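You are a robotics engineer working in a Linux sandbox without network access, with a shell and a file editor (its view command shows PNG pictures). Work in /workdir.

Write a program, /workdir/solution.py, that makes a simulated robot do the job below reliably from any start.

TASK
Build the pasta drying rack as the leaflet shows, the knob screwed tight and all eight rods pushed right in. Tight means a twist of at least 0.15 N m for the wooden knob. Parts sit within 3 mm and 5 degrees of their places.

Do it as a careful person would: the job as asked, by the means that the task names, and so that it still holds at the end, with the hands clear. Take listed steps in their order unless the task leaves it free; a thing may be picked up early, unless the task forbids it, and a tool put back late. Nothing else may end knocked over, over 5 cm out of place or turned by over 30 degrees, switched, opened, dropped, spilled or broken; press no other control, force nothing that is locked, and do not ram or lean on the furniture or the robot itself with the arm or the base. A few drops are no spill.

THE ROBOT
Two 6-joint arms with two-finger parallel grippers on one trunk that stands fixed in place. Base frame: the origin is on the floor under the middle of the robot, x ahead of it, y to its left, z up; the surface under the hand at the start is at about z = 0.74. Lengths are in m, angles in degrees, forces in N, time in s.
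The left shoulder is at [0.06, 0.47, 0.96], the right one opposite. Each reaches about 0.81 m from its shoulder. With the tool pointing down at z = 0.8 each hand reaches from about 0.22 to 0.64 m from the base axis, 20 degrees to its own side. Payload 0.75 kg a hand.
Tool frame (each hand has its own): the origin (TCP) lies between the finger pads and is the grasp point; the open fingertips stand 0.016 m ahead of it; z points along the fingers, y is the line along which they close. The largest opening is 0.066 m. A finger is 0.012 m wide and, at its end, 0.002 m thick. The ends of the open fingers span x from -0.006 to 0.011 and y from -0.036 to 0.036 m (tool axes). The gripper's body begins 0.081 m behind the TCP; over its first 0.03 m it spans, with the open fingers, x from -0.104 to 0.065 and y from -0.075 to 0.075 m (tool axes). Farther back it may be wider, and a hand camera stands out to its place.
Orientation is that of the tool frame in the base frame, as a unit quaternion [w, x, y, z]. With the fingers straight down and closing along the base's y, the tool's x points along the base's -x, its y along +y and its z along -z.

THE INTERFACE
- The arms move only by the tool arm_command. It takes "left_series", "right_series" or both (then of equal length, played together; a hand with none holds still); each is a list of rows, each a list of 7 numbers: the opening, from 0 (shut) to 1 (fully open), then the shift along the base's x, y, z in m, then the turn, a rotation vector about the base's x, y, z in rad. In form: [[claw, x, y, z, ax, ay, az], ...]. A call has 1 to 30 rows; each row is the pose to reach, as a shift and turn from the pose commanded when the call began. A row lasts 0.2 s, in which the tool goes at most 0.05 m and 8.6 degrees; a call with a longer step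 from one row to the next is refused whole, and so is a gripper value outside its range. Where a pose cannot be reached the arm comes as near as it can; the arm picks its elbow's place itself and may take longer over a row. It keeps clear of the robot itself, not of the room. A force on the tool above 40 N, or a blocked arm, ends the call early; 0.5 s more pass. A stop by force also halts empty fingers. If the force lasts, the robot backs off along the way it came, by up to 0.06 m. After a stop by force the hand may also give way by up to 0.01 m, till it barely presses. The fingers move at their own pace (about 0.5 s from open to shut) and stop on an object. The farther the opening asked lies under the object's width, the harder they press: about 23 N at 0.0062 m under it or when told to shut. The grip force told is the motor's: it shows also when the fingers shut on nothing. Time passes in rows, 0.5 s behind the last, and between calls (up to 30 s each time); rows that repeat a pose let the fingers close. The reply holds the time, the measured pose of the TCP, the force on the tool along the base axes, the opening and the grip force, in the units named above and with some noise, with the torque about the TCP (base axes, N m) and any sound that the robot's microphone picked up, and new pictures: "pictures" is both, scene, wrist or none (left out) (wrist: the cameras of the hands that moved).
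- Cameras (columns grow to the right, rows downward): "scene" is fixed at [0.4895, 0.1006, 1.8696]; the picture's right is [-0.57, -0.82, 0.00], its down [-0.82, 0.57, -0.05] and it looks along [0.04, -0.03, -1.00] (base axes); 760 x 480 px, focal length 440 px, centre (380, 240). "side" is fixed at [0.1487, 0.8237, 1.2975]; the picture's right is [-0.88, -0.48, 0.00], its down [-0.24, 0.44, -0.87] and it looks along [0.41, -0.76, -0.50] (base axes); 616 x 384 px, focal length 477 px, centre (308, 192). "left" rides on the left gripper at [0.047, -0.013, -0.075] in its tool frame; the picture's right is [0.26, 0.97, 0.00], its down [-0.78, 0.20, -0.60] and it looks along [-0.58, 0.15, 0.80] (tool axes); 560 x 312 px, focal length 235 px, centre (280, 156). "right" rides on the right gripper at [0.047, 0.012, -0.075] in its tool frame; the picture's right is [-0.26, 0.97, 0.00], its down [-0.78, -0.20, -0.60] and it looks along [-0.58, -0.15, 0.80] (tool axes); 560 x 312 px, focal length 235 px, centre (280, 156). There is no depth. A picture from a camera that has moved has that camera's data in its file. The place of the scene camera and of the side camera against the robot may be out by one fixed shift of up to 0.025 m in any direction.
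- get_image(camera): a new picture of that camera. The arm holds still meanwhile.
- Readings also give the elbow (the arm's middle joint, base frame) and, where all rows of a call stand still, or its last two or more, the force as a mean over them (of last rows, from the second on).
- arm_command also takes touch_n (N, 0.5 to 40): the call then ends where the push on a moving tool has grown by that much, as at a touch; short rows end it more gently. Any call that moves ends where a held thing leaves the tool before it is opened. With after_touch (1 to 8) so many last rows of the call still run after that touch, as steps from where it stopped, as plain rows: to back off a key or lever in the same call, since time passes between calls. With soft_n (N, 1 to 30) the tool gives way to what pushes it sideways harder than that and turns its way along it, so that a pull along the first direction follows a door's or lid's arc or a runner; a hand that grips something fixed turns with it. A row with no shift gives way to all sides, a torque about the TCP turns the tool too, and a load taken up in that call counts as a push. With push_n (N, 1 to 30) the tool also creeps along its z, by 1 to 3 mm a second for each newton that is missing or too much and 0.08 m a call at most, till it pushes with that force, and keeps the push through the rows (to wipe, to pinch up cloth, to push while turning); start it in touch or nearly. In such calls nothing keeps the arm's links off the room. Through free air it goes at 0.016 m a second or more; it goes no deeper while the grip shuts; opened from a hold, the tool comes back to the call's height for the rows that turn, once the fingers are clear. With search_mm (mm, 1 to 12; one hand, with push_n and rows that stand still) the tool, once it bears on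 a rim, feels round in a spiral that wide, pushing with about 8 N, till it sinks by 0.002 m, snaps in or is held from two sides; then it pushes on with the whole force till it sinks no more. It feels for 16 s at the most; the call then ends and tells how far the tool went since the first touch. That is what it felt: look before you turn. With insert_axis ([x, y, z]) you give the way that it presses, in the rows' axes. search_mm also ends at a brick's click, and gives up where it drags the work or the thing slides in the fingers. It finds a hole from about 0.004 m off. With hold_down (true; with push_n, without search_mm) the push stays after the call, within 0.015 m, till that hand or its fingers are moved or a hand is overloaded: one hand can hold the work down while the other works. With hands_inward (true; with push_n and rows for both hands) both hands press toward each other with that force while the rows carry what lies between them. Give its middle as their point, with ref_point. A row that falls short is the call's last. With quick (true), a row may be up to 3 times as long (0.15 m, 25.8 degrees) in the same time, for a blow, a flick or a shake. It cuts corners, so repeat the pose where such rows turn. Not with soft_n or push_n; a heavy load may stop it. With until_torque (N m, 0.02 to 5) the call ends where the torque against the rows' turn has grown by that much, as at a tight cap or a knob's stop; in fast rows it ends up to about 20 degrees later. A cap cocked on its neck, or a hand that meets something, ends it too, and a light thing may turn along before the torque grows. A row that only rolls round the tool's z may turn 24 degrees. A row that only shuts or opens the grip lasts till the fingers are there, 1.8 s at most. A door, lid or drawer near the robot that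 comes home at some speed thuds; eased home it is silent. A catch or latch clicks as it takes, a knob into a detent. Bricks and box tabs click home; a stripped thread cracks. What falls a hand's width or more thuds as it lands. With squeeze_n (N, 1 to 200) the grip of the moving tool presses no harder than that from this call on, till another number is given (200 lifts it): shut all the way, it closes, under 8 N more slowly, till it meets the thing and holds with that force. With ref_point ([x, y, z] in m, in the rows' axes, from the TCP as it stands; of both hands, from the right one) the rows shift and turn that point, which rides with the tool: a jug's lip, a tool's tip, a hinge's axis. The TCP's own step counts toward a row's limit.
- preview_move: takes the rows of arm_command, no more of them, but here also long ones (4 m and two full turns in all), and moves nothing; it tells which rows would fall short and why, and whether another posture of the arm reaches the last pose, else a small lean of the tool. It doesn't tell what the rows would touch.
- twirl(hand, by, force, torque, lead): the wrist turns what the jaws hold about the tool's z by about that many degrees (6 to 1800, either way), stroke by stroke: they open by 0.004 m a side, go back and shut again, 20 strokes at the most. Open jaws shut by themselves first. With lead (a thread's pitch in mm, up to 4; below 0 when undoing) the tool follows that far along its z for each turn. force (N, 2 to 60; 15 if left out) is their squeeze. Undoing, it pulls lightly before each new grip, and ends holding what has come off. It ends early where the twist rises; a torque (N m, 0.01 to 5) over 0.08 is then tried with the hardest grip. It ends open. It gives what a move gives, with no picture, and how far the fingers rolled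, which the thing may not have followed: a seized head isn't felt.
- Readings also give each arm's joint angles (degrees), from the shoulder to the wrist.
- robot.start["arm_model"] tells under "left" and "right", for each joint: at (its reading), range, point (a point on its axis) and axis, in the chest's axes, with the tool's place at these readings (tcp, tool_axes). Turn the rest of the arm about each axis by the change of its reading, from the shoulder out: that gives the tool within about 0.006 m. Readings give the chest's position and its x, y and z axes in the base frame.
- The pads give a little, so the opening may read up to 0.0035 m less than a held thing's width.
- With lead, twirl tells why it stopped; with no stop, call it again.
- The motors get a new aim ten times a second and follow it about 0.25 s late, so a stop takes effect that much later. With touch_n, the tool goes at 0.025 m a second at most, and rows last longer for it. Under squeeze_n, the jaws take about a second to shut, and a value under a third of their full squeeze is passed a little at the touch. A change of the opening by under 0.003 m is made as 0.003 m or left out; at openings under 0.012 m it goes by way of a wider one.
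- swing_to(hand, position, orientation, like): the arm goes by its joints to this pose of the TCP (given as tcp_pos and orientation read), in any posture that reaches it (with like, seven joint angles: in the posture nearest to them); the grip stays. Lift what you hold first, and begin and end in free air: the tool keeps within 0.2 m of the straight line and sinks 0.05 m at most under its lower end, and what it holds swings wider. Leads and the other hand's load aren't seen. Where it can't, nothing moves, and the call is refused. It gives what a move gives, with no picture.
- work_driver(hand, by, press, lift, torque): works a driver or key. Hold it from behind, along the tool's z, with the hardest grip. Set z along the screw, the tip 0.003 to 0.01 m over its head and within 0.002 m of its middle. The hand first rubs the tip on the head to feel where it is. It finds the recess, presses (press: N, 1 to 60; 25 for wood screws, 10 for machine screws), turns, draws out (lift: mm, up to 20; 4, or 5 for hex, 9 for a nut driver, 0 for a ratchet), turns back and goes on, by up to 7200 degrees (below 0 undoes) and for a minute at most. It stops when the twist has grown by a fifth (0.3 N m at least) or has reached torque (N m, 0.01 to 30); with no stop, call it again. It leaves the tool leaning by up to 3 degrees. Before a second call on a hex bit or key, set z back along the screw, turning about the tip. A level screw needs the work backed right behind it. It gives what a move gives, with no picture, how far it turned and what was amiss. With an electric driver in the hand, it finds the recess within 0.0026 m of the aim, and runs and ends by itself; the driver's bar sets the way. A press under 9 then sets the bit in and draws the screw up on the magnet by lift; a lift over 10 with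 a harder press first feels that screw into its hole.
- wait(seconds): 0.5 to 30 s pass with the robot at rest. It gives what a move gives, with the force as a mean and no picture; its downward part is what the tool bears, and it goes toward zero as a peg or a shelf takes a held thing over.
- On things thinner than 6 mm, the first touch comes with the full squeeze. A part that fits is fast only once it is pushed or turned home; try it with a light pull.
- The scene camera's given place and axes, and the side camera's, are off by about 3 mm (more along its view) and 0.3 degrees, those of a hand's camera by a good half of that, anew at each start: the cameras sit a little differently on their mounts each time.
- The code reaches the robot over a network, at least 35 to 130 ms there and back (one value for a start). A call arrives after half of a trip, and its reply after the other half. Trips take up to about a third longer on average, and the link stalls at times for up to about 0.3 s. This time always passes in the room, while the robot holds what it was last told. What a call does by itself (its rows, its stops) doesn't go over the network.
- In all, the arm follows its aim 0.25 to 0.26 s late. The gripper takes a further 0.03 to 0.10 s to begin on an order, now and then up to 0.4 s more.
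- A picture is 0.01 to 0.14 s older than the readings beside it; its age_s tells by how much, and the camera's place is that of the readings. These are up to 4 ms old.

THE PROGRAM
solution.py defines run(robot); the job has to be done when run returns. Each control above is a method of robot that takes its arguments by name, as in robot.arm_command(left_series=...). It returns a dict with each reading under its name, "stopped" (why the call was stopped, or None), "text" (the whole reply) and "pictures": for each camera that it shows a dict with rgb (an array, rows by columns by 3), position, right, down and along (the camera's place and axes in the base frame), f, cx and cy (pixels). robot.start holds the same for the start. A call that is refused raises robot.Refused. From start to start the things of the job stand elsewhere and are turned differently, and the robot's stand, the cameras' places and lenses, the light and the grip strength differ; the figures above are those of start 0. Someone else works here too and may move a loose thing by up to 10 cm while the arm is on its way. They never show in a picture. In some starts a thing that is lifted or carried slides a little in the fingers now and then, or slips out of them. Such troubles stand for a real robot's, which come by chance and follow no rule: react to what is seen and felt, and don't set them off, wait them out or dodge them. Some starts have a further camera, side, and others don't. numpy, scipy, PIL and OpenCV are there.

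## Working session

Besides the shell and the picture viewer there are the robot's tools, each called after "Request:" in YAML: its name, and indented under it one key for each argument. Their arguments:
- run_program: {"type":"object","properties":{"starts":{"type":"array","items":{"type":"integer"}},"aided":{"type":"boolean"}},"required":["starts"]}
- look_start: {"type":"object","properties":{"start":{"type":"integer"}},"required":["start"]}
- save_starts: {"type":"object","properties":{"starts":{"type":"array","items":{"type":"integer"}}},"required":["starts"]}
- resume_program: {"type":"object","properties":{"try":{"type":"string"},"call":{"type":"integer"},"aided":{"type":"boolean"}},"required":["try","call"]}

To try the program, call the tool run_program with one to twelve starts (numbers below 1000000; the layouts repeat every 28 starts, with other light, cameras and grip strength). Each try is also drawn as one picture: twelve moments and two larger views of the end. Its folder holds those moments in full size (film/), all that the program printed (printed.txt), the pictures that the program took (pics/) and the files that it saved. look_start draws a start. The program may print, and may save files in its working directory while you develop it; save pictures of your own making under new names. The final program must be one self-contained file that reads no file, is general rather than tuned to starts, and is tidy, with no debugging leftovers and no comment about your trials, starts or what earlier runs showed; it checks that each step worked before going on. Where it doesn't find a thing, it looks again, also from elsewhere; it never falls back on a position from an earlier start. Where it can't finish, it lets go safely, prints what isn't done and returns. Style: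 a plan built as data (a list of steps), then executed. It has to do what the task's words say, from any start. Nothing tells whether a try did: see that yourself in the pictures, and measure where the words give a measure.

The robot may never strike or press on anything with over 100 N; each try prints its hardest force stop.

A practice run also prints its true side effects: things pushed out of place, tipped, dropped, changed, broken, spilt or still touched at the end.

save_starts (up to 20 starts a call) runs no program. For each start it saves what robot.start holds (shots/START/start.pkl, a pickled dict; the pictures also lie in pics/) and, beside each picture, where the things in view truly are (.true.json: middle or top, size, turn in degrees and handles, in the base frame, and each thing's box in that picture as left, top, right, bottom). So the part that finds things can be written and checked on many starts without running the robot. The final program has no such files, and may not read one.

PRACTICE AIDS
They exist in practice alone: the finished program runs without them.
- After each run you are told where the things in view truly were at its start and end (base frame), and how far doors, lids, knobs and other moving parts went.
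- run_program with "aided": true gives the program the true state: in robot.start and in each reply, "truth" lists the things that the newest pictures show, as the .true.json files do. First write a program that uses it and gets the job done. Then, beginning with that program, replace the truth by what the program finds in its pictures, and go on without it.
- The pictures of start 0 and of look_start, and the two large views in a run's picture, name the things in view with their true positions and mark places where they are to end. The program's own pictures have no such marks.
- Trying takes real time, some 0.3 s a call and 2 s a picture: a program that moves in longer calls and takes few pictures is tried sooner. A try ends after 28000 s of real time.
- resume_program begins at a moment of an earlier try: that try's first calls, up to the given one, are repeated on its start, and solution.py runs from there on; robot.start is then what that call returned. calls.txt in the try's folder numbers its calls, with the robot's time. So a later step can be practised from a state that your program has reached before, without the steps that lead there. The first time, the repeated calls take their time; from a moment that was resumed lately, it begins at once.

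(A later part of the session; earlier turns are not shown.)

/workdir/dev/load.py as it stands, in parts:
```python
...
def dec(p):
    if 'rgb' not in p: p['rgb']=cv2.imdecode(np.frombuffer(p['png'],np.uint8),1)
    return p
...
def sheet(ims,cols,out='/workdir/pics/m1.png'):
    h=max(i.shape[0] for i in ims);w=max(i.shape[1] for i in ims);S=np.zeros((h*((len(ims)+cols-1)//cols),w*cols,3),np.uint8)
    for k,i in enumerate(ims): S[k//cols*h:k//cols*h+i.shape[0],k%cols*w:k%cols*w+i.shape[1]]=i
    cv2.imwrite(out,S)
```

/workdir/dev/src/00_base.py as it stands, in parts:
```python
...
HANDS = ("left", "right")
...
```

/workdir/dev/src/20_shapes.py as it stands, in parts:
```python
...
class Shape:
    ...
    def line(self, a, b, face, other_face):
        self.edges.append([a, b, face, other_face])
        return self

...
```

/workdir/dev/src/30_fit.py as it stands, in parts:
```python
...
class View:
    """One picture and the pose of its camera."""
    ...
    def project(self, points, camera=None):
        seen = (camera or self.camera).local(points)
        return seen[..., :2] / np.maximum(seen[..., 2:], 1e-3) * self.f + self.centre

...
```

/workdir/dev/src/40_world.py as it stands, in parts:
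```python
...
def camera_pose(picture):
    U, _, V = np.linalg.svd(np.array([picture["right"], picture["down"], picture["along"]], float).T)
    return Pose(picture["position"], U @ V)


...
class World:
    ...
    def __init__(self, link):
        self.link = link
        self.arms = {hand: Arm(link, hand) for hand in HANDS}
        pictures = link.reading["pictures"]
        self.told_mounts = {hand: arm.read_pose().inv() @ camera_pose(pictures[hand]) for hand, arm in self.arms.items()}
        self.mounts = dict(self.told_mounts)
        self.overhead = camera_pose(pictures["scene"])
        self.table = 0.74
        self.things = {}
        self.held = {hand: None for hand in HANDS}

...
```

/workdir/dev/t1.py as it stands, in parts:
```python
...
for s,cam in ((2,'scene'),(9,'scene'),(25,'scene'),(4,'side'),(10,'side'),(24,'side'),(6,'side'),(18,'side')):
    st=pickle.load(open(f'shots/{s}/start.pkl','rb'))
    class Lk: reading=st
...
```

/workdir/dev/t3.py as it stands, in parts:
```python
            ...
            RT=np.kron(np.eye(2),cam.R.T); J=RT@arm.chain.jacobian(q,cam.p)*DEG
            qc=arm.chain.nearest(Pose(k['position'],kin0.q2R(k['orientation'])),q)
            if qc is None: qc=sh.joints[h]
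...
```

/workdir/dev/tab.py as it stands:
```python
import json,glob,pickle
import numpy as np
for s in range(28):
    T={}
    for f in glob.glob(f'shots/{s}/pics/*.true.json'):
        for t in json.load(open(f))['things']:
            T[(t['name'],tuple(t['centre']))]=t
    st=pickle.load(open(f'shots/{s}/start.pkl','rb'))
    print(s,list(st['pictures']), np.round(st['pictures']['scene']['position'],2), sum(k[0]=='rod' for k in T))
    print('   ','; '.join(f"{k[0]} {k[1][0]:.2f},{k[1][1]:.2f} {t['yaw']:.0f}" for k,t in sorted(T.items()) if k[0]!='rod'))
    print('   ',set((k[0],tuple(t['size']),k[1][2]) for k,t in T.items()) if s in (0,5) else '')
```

View /workdir/start0/pics/000_scene.png

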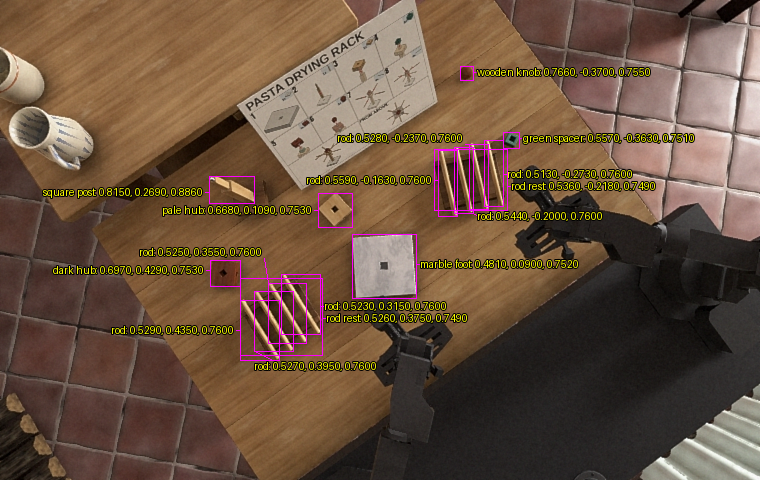

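View /workdir/start0/pics/000_side.png

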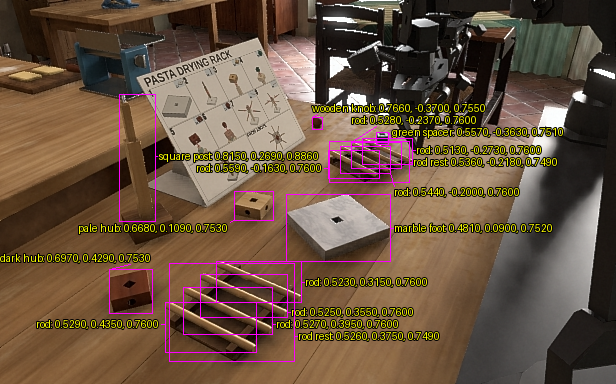

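```bash
cd /workdir; python3 dev/tab.py; ls runs/004_start0 runs/004_start0/* | head -60; ls pics | head -50
```

```text
0 ['scene', 'right', 'left', 'side'] [0.49 0.1  1.87] 8
    dark hub 0.70,0.43 -40; green spacer 0.56,-0.36 119; marble foot 0.48,0.09 59; pale hub 0.67,0.11 -173; rod rest 0.53,0.38 -93; rod rest 0.54,-0.22 -113; square post 0.81,0.27 -117; wooden knob 0.77,-0.37 -179
    {('dark hub', (0.06, 0.06, 0.026), 0.753), ('pale hub', (0.06, 0.06, 0.026), 0.753), ('marble foot', (0.15, 0.15, 0.024), 0.752), ('square post', (0.024, 0.024, 0.27), 0.886), ('rod', (0.012, 0.012, 0.17), 0.76), ('green spacer', (0.028, 0.028, 0.022), 0.751), ('rod rest', (0.16, 0.13, 0.019), 0.749), ('wooden knob', (0.032, 0.032, 0.031), 0.755)}
1 ['scene', 'right', 'left', 'side'] [0.26 0.14 2.22] 8
    dark hub 0.58,0.35 -105; green spacer 0.56,-0.26 4; marble foot 0.53,0.11 89; pale hub 0.52,-0.11 54; rod rest 0.37,-0.29 -108; rod rest 0.42,0.29 -81; square post 0.71,0.26 -73; wooden knob 0.68,-0.50 -16
    
2 ['scene', 'right', 'left', 'side'] [0.24 0.32 1.8 ] 8
    dark hub 0.52,0.42 -30; green spacer 0.64,-0.37 167; marble foot 0.38,0.10 90; pale hub 0.54,0.07 116; rod rest 0.44,0.27 -94; rod rest 0.47,-0.24 -103; square post 0.79,0.27 -80; wooden knob 0.77,-0.32 -101
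    
3 ['scene', 'right', 'left', 'side'] [0.38 0.11 1.95] 8
    dark hub 0.46,0.45 -73; green spacer 0.41,-0.16 -121; marble foot 0.56,0.00 44; pale hub 0.50,-0.16 -96; rod rest 0.39,0.25 -92; rod rest 0.54,-0.33 -80; square post 0.64,0.24 -85; wooden knob 0.70,-0.50 122
    
4 ['scene', 'right', 'left', 'side'] [0.24 0.14 1.76] 8
    dark hub 0.67,0.16 -64; green spacer 0.55,-0.33 -60; marble foot 0.53,-0.01 7; pale hub 0.61,-0.23 36; rod rest 0.42,-0.24 -85; rod rest 0.46,0.22 -92; square post 0.64,0.30 -91; wooden knob 0.52,-0.53 -64
    
5 ['scene', 'right', 'left', 'side'] [ 0.66 -0.09  1.82] 8
    dark hub 0.74,0.31 -80; green spacer 0.51,-0.14 25; marble foot 0.55,0.02 53; pale hub 0.41,-0.19 80; rod rest 0.55,0.25 -67; rod rest 0.61,-0.28 -98; square post 0.77,0.15 -97; wooden knob 0.71,-0.45 -102
    {('dark hub', (0.06, 0.06, 0.026), 0.753), ('pale hub', (0.06, 0.06, 0.026), 0.753), ('marble foot', (0.15, 0.15, 0.024), 0.752), ('square post', (0.024, 0.024, 0.27), 0.886), ('rod', (0.012, 0.012, 0.17), 0.76), ('green spacer', (0.028, 0.028, 0.022), 0.751), ('rod rest', (0.16, 0.13, 0.019), 0.749), ('wooden knob', (0.032, 0.032, 0.031), 0.755)}
6 ['scene', 'right', 'left', 'side'] [0.08 0.1  2.21] 8
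    dark hub 0.66,0.35 -95; green spacer 0.59,-0.17 148; marble foot 0.38,-0.11 -178; pale hub 0.63,-0.41 89; rod rest 0.36,0.13 -76; rod rest 0.46,-0.32 -97; square post 0.67,0.24 -117; wooden knob 0.68,-0.48 134
    
7 ['scene', 'right', 'left', 'side'] [0.25 0.28 1.84] 8
    dark hub 0.70,0.55 -33; green spacer 0.46,-0.05 23; marble foot 0.59,0.16 70; pale hub 0.60,-0.05 156; rod rest 0.41,-0.23 -115; rod rest 0.46,0.38 -58; square post 0.66,0.32 -90; wooden knob 0.66,-0.16 -69
    
8 ['scene', 'right', 'left', 'side'] [0.26 0.34 1.83] 8
    dark hub 0.66,0.52 111; green spacer 0.61,-0.32 -69; marble foot 0.53,0.16 -106; pale hub 0.58,-0.17 -24; rod rest 0.39,-0.18 -78; rod rest 0.49,0.38 -87; square post 0.67,0.39 -95; wooden knob 0.67,-0.30 126
    
9 ['scene', 'right', 'left', 'side'] [0.24 0.18 1.81] 8
    dark hub 0.68,0.15 -96; green spacer 0.68,-0.22 -105; marble foot 0.45,-0.05 102; pale hub 0.65,-0.09 31; post holder 0.56,0.15 -54; rod rest 0.44,-0.26 -69; square post 0.56,0.15 -54; wooden knob 0.65,-0.43 -55
    
10 ['scene', 'right', 'left', 'side'] [0.21 0.07 1.77] 8
    dark hub 0.58,0.18 166; green spacer 0.63,-0.10 -174; marble foot 0.51,0.00 2; pale hub 0.53,-0.14 9; rod rest 0.41,0.28 -91; rod rest 0.48,-0.33 -94; square post 0.72,0.16 -76; wooden knob 0.63,-0.37 -165
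    
11 ['scene', 'right', 'left', 'side'] [ 0.28 -0.1   1.85] 8
    dark hub 0.71,0.37 5; green spacer 0.62,-0.24 -130; marble foot 0.58,0.04 50; pale hub 0.63,-0.15 22; rod rest 0.42,-0.28 -94; rod rest 0.48,0.28 -117; square post 0.72,0.27 -78; wooden knob 0.50,-0.44 60
    
12 ['scene', 'right', 'left', 'side'] [0.28 0.13 1.82] 8
    dark hub 0.75,0.39 27; green spacer 0.54,-0.16 -163; marble foot 0.48,0.05 140; pale hub 0.65,-0.35 96; rod rest 0.50,-0.33 -79; rod rest 0.57,0.27 -103; square post 0.72,0.18 -83; wooden knob 0.73,-0.38 42
    
13 ['scene', 'right', 'left', 'side'] [0.27 0.5  1.8 ] 8
    dark hub 0.50,0.58 45; green spacer 0.42,-0.22 12; marble foot 0.53,0.17 12; pale hub 0.62,-0.02 86; rod rest 0.43,0.39 -73; rod rest 0.46,-0.04 -63; square post 0.66,0.48 -119; wooden knob 0.74,-0.19 -109
    
14 ['scene', 'right', 'left', 'side'] [ 0.21 -0.01  1.88] 8
    dark hub 0.63,0.38 22; green spacer 0.77,-0.40 -157; marble foot 0.48,0.01 47; pale hub 0.58,-0.17 -136; rod rest 0.39,-0.22 -76; rod rest 0.42,0.31 -58; square post 0.65,0.18 -82; wooden knob 0.62,-0.27 -94
    
15 ['scene', 'right', 'left', 'side'] [0.29 0.07 1.82] 8
    dark hub 0.56,0.08 70; green spacer 0.40,-0.06 -132; marble foot 0.61,-0.10 25; pale hub 0.48,-0.48 90; rod rest 0.39,0.30 -98; rod rest 0.42,-0.32 -98; square post 0.69,0.27 -88; wooden knob 0.57,-0.47 167
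    
16 ['scene', 'right', 'left', 'side'] [0.66 0.05 1.8 ] 8
    dark hub 0.61,0.21 159; green spacer 0.57,-0.07 160; marble foot 0.45,0.12 -176; pale hub 0.52,-0.16 -179; rod rest 0.37,-0.21 -82; rod rest 0.38,0.37 -118; square post 0.67,0.37 -112; wooden knob 0.72,-0.23 179
    
17 ['scene', 'right', 'left', 'side'] [0.67 0.   1.87] 8
    dark hub 0.76,0.41 -125; green spacer 0.76,-0.41 -179; marble foot 0.53,0.08 148; pale hub 0.48,-0.08 88; rod rest 0.47,-0.27 -126; rod rest 0.50,0.34 -89; square post 0.77,0.23 -63; wooden knob 0.69,-0.37 -85
    
18 ['scene', 'right', 'left', 'side'] [0.27 0.13 1.85] 8
    dark hub 0.54,0.16 46; green spacer 0.66,-0.33 -4; marble foot 0.53,-0.02 21; pale hub 0.78,-0.37 -133; rod rest 0.45,0.34 -101; rod rest 0.45,-0.27 -98; square post 0.64,0.30 -89; wooden knob 0.44,-0.40 -66
    
19 ['scene', 'right', 'left', 'side'] [0.19 0.09 1.9 ] 8
    dark hub 0.49,0.48 -96; green spacer 0.58,-0.10 108; marble foot 0.44,-0.04 20; pale hub 0.55,-0.47 135; rod rest 0.37,0.30 -95; rod rest 0.42,-0.29 -103; square post 0.69,0.27 -56; wooden knob 0.65,-0.47 132
    
20 ['scene', 'right', 'left', 'side'] [0.06 0.3  2.29] 8
    dark hub 0.77,0.53 119; green spacer 0.43,-0.04 -24; marble foot 0.59,0.07 126; pale hub 0.38,0.04 38; rod rest 0.45,0.33 -105; square post 0.69,0.38 -83; wooden knob 0.67,-0.32 -82
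    
21 ['scene', 'right', 'left', 'side'] [0.14 0.33 2.12] 8
    dark hub 0.69,0.34 -12; green spacer 0.55,-0.51 -32; marble foot 0.45,0.03 100; pale hub 0.61,0.03 -100; rod rest 0.42,0.24 -86; rod rest 0.56,-0.24 -79; square post 0.66,0.23 -106; wooden knob 0.62,-0.53 140
    
22 ['scene', 'right', 'left', 'side'] [ 0.51 -0.19  1.88] 8
    dark hub 0.44,0.16 -155; green spacer 0.51,-0.44 -67; marble foot 0.40,-0.04 -22; pale hub 0.65,-0.37 -170; rod rest 0.44,-0.29 -70; rod rest 0.45,0.30 -87; square post 0.66,0.27 -65; wooden knob 0.75,-0.42 118
    
23 ['scene', 'right', 'left', 'side'] [0.29 0.13 1.8 ] 8
    dark hub 0.64,0.05 122; green spacer 0.55,-0.19 98; marble foot 0.45,0.01 103; pale hub 0.68,-0.14 -133; rod rest 0.38,-0.19 -110; rod rest 0.48,0.33 -118; square post 0.65,0.29 -78; wooden knob 0.60,-0.35 19
    
24 ['scene', 'right', 'left', 'side'] [0.24 0.13 1.79] 8
    dark hub 0.43,0.14 -133; green spacer 0.69,-0.35 89; marble foot 0.51,-0.05 -21; pale hub 0.58,-0.32 83; rod rest 0.40,-0.27 -82; rod rest 0.45,0.32 -80; square post 0.67,0.25 -81; wooden knob 0.49,-0.42 -115
    
25 ['scene', 'right', 'left', 'side'] [ 0.3  -0.08  1.83] 8
    dark hub 0.66,0.27 -88; green spacer 0.65,-0.15 -2; marble foot 0.47,-0.09 90; pale hub 0.70,-0.38 150; post holder 0.52,0.13 -101; rod rest 0.41,-0.30 -107; square post 0.52,0.13 -101; wooden knob 0.51,-0.45 -35
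    
26 ['scene', 'right', 'left', 'side'] [ 0.57 -0.23  1.88] 8
    dark hub 0.78,0.40 -60; green spacer 0.57,-0.12 68; marble foot 0.41,0.03 -73; pale hub 0.62,0.01 111; rod rest 0.41,0.26 -97; rod rest 0.47,-0.26 -82; square post 0.68,0.24 -55; wooden knob 0.49,-0.48 171
    
27 ['scene', 'right', 'left', 'side'] [0.18 0.21 1.86] 8
    dark hub 0.46,0.15 94; green spacer 0.64,-0.12 -7; marble foot 0.51,-0.01 -157; pale hub 0.52,-0.22 -57; rod rest 0.36,-0.23 -68; rod rest 0.46,0.33 -65; square post 0.69,0.25 -97; wooden knob 0.72,-0.42 68
    
runs/004_start0/calls.txt
runs/004_start0/film.png
runs/004_start0/log.pkl
runs/004_start0/printed.txt
runs/004_start0/solution.py

runs/004_start0:
calls.txt
film.png
log.pkl
printed.txt
solution.py
m1.png
m2.png
```

```bash
cd /workdir; cat > /tmp/a.py <<'E'
import sys; sys.path.insert(0,'dev')
from load import *
log=pickle.load(open('runs/004_start0/log.pkl','rb'))
ims=[]
for i,e in enumerate(log):
    n,k,r=e
    for c,p in r.get('pictures',{}).items():
        if c in HANDS and i>0:
            dec(p); im=p['rgb'][...,::-1].copy(); cv2.putText(im,f'{i} {c}',(5,20),0,.7,(0,255,255),2); ims.append(cv2.resize(im,None,fx=.6,fy=.6)); print(i,n,c,np.round(p['position'],2))
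sheet(ims,5)
E
python3 /tmp/a.py
```

```text
5 get_image right [ 0.53 -0.21  0.96]
6 arm_command right [ 0.6  -0.16  0.91]
7 arm_command right [ 0.6  -0.16  0.86]
8 arm_command right [ 0.49 -0.36  0.9 ]
9 arm_command right [ 0.49 -0.36  0.86]
10 arm_command right [ 0.62 -0.38  0.81]
12 get_image left [0.61 0.31 0.87]
13 arm_command left [0.66 0.32 0.92]
14 arm_command left [0.66 0.33 0.86]
15 arm_command left [0.57 0.42 0.82]
16 arm_command left [0.56 0.42 0.83]
17 arm_command left [0.52 0.2  0.81]
18 arm_command left [0.66 0.22 0.76]
```

View /workdir/pics/m1.png

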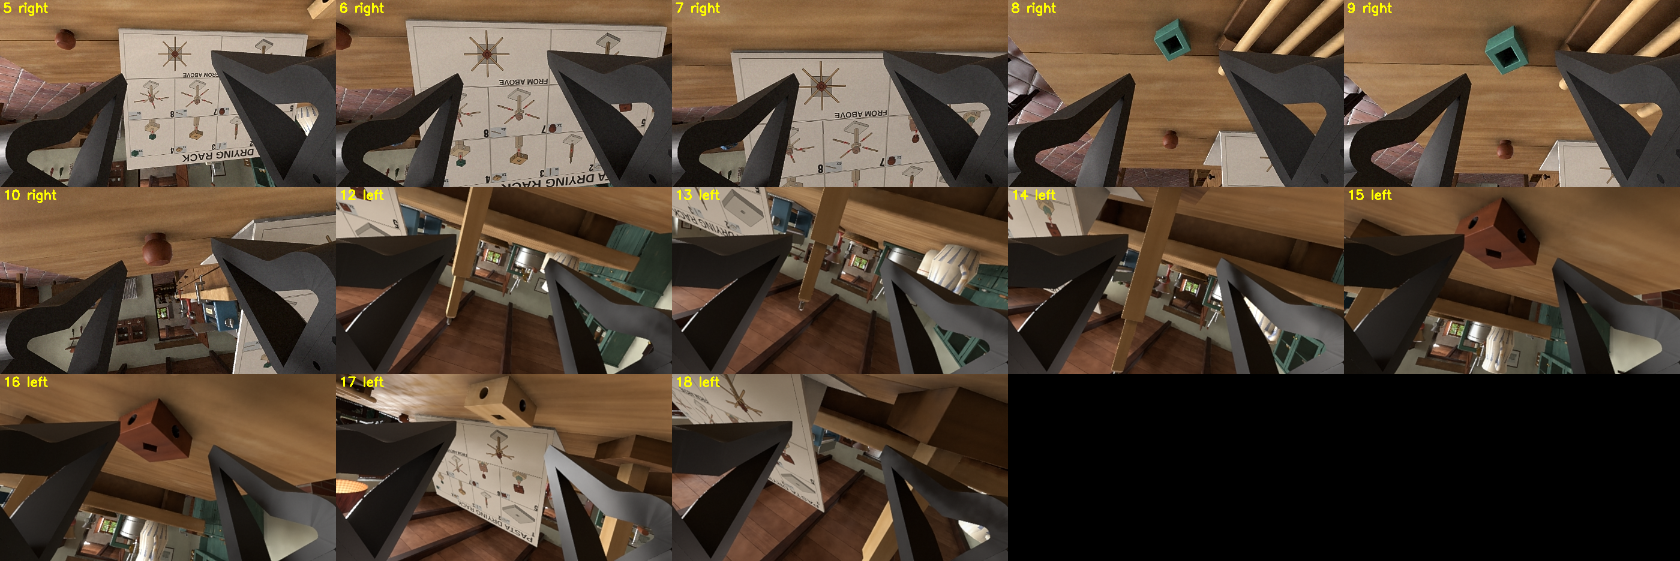

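```bash
cd /workdir; cat > /tmp/a.py <<'E'
import sys; sys.path.insert(0,'dev')
from load import *
log=pickle.load(open('runs/004_start0/log.pkl','rb'))
def g(i,box,sc):
    p=list(log[i][2]['pictures'].values())[0]; im=dec(p)['rgb'][...,::-1]; x0,y0,x1,y1=box
    return cv2.resize(im[y0:y1,x0:x1][::-1,::-1],None,fx=sc,fy=sc,interpolation=cv2.INTER_CUBIC)
sheet([g(6,(110,20,560,312),2),g(7,(90,80,540,312),2),g(5,(180,30,540,300),2.2),g(14,(140,0,360,312),2)],2)
E
python3 /tmp/a.py
```

```text
(no output)
```

View /workdir/pics/m1.png

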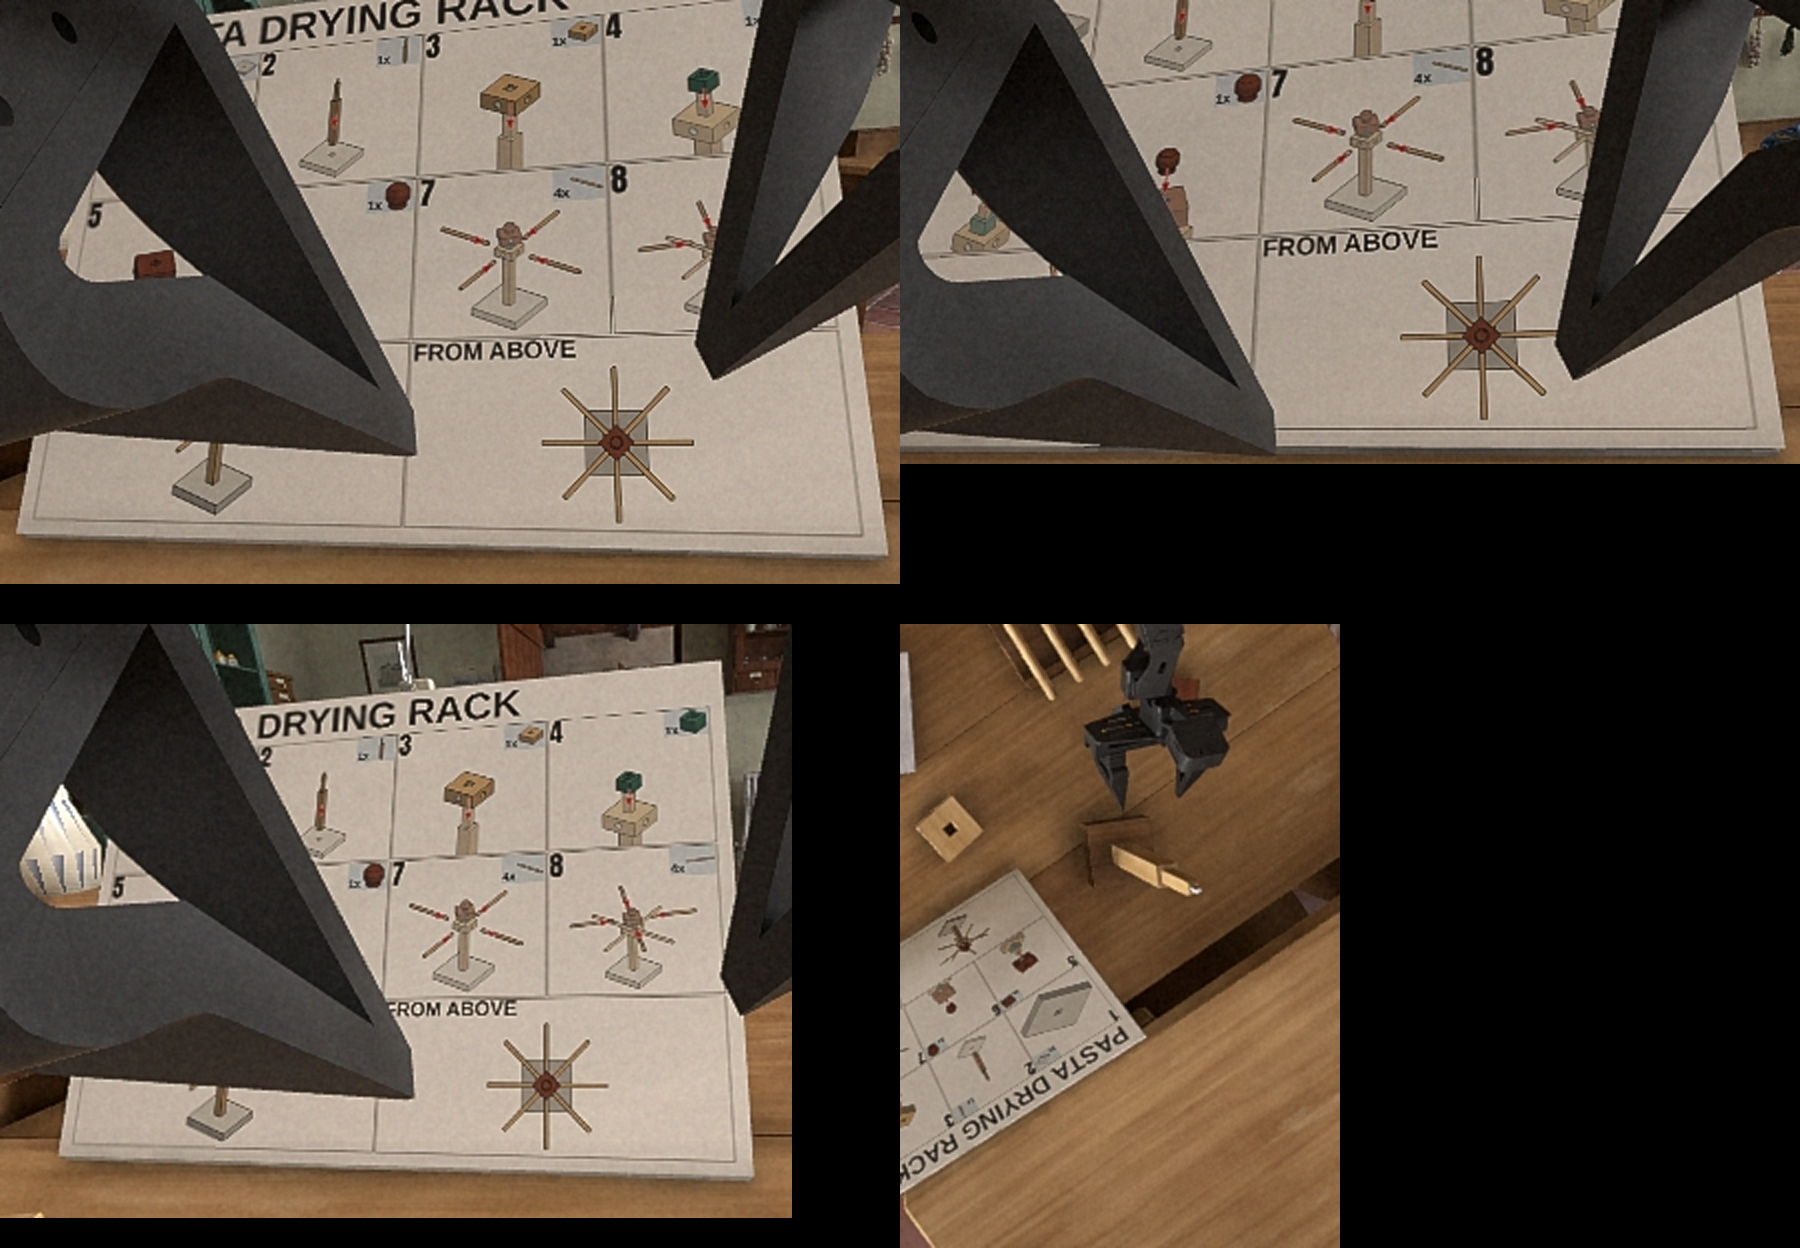

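```bash
cd /workdir; cat > /tmp/a.py <<'E'
import sys; sys.path.insert(0,'dev')
from load import *
ims=[]
for s in list(range(0,28,2))+[15]:
    st=pickle.load(open(f'shots/{s}/start.pkl','rb')); p=st['pictures']['scene']; v=View(p,camera_pose(p))
    r=.004; X,Y=np.meshgrid(np.arange(1.15,-.1,-r),np.arange(.75,-.75,-r),indexing='ij')
    g=v.project(np.dstack([X,Y,0*X+.74])).astype(np.float32)
    im=cv2.remap(p['rgb'][...,::-1].copy(),g[...,0],g[...,1],cv2.INTER_LINEAR)
    for x in (.2,.4,.6,.8,1.): cv2.line(im,(0,int((1.15-x)/r)),(12,int((1.15-x)/r)),(0,255,255))
    cv2.putText(im,str(s),(15,20),0,.7,(0,255,255),2); ims.append(im)
sheet(ims,5)
E
python3 /tmp/a.py; grep -n swing runs/008_start23/calls.txt | head -5; head -c 1500 runs/008_start23/calls.txt
```

```text
1:1 2.2 s swing_to
2:2 3.9 s swing_to
12:12 17.9 s swing_to
39:39 61.0 s swing_to
65:65 102.3 s swing_to
1 2.2 s swing_to
2 3.9 s swing_to
3 4.8 s arm_command
4 6.0 s arm_command
5 7.2 s arm_command
6 8.4 s arm_command
7 9.7 s arm_command
8 11.1 s arm_command
9 12.3 s arm_command
10 14.1 s arm_command
11 16.7 s arm_command
12 17.9 s swing_to
13 19.3 s arm_command
14 20.7 s arm_command
15 22.2 s arm_command
16 23.6 s arm_command
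17 24.9 s arm_command
18 26.3 s arm_command
19 27.7 s arm_command
20 29.1 s arm_command
21 30.4 s arm_command
22 31.8 s arm_command
23 33.3 s arm_command
24 34.7 s arm_command
25 36.1 s arm_command
26 37.5 s arm_command
27 38.9 s arm_command
28 40.3 s arm_command
29 41.7 s arm_command
30 43.1 s arm_command
31 44.4 s arm_command
32 45.8 s arm_command
33 47.2 s arm_command
34 48.6 s arm_command
35 49.9 s arm_command
36 51.3 s arm_command
37 56.9 s wait
38 58.2 s arm_command
39 61.0 s swing_to
40 62.4 s arm_command
41 63.8 s arm_command
42 65.2 s arm_command
43 66.5 s arm_command
44 67.9 s arm_command
45 69.3 s arm_command
46 70.7 s arm_command
47 72.0 s arm_command
48 73.4 s arm_command
49 74.9 s arm_command
50 76.3 s arm_command
51 77.7 s arm_command
52 79.0 s arm_command
53 80.4 s arm_command
54 81.8 s arm_command
55 83.2 s arm_command
56 84.5 s arm_command
57 85.9 s arm_command
58 87.3 s arm_command
59 88.7 s arm_command
60 90.1 s arm_command
61 91.5 s arm_command
62 92.8 s arm_command
63 94.2 s arm_command
64 99.8 s wait
65 102.3 s swing_to
66 104.9 s swing_to
67 105.9 s arm_command
68 107.1 s arm_command
69 108.3 s arm_command
70 109.3 s arm_command
71
```

View /workdir/pics/m1.png

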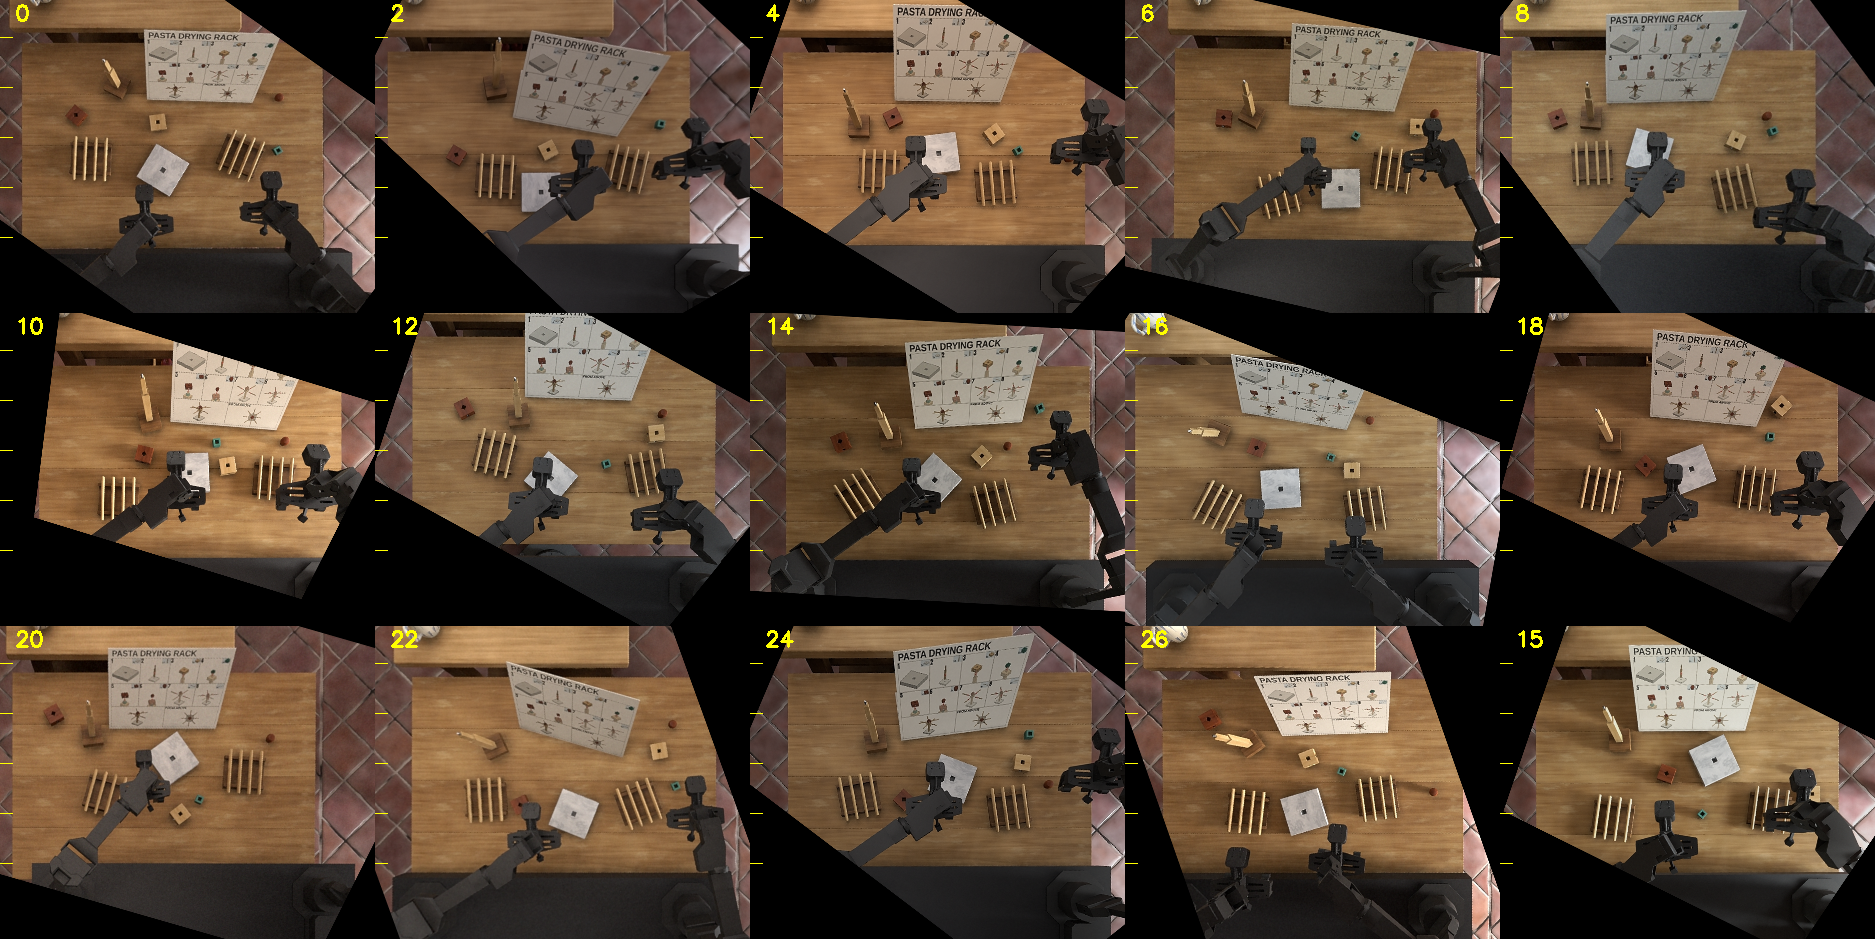

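```bash
cd /workdir
python3 - <<'E'
import pickle,numpy as np
st=pickle.load(open('shots/0/start.pkl','rb')); print(st['arm_model']['left']['range']); print([k for k in st])
import json; T=json.load(open('shots/0/pics/000_scene.true.json')) if False else None
log=pickle.load(open('runs/008_start23/log.pkl','rb')); print(log[0][2]['truth'][:3]); print([t for t in log[0][2]['truth'] if 'rod' in t['name']][:3]); print(log[5][2].keys()); print(log[5][2]['text'][:1500])
E
cat runs/008_start23/printed.txt | head -40; ls runs/008_start23
```

```text
[[-175.0, 175.0], [-104.0, 70.0], [0.0, 0.0], [2.0, 178.0], [-175.0, 175.0], [-105.0, 126.0], [-175.0, 175.0]]
['stopped', 'text', 'time_s', 'left_tcp_pos', 'left_orientation', 'left_ft_force', 'left_moment', 'left_opening', 'left_gripper_force', 'left_joint angles', 'left_elbow', 'right_tcp_pos', 'right_orientation', 'right_ft_force', 'right_moment', 'right_opening', 'right_gripper_force', 'right_joint angles', 'right_elbow', 'chest position', 'chest axes', 'pictures', 'arm_model']
[{'name': 'marble foot', 'centre': [0.45, 0.012, 0.752], 'size': [0.15, 0.15, 0.024], 'yaw': 103.0, 'tilt': 0, 'foot_top_z': [0.74, 0.764]}, {'name': 'square post', 'centre': [0.651, 0.288, 0.886], 'size': [0.024, 0.024, 0.27], 'yaw': -78.0, 'tilt': 0, 'foot_top_z': [0.751, 1.021]}, {'name': 'pale hub', 'centre': [0.678, -0.143, 0.753], 'size': [0.06, 0.06, 0.026], 'yaw': -133.0, 'tilt': 0, 'foot_top_z': [0.74, 0.766]}]
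[{'name': 'rod', 'centre': [0.509, 0.388, 0.76], 'size': [0.012, 0.012, 0.17], 'yaw': -118.0, 'tilt': 90, 'foot_top_z': [0.754, 0.766]}, {'name': 'rod', 'centre': [0.491, 0.352, 0.76], 'size': [0.012, 0.012, 0.17], 'yaw': -118.0, 'tilt': 90, 'foot_top_z': [0.754, 0.766]}, {'name': 'rod', 'centre': [0.472, 0.317, 0.76], 'size': [0.012, 0.012, 0.17], 'yaw': -118.0, 'tilt': 90, 'foot_top_z': [0.754, 0.766]}]
dict_keys(['stopped', 'text', 'time_s', 'left_tcp_pos', 'left_orientation', 'left_ft_force', 'left_mean force', 'left_moment', 'left_opening', 'left_gripper_force', 'left_joint angles', 'left_elbow', 'right_tcp_pos', 'right_orientation', 'right_ft_force', 'right_mean force', 'right_moment', 'right_opening', 'right_gripper_force', 'right_joint angles', 'right_elbow', "right joints allow a turn about the tool's z of", 'chest position', 'chest axes', 'truth', 'pictures'])
time_s: 7.2
left_tcp_pos: [0.3007, 0.4498, 1.0485]
left_orientation: [0.335, 0.001, 0.942, 0.0]
left_ft_force: [4.6, -0.9, 3.0]
left_mean force: [4.6, 0.35, 2.88]
left_moment: [0.01, 0.17, 0.0]
left_opening: 0.0659
left_gripper_force: 0.0
left_joint angles: [10.0, -48.2, 0.0, 138.4, -8.0, 51.3, 12.6]
left_elbow: [-0.1211, 0.5022, 1.204]
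right_tcp_pos: [0.4221, -0.0207, 0.8115]
right_orientation: [0.049, -0.421, 0.905, 0.024]
right_ft_force: [-4.9, -6.1, 1.3]
right_mean force: [-3.2, -3.97, 1.89]
right_moment: [0.03, -0.08, 0.05]
right_opening: 0.044
right_gripper_force: 0.1
right_joint angles: [51.1, 50.8, 0.0, 57.4, 0.0, 65.6, 1.2]
right_elbow: [0.2289, -0.2601, 1.1038]
right joints allow a turn about the tool's z of: [170.0, -170.0]
chest position: [-0.0, -0.0001, 0.96]
chest axes: [[1.0, 0.0, 0.0], [0.0, 1.0, 0.0], [0.0, 0.0, 1.0]]
calls.txt
film
film.png
log.pkl
notes.txt
pics
printed.txt
solution.py
```

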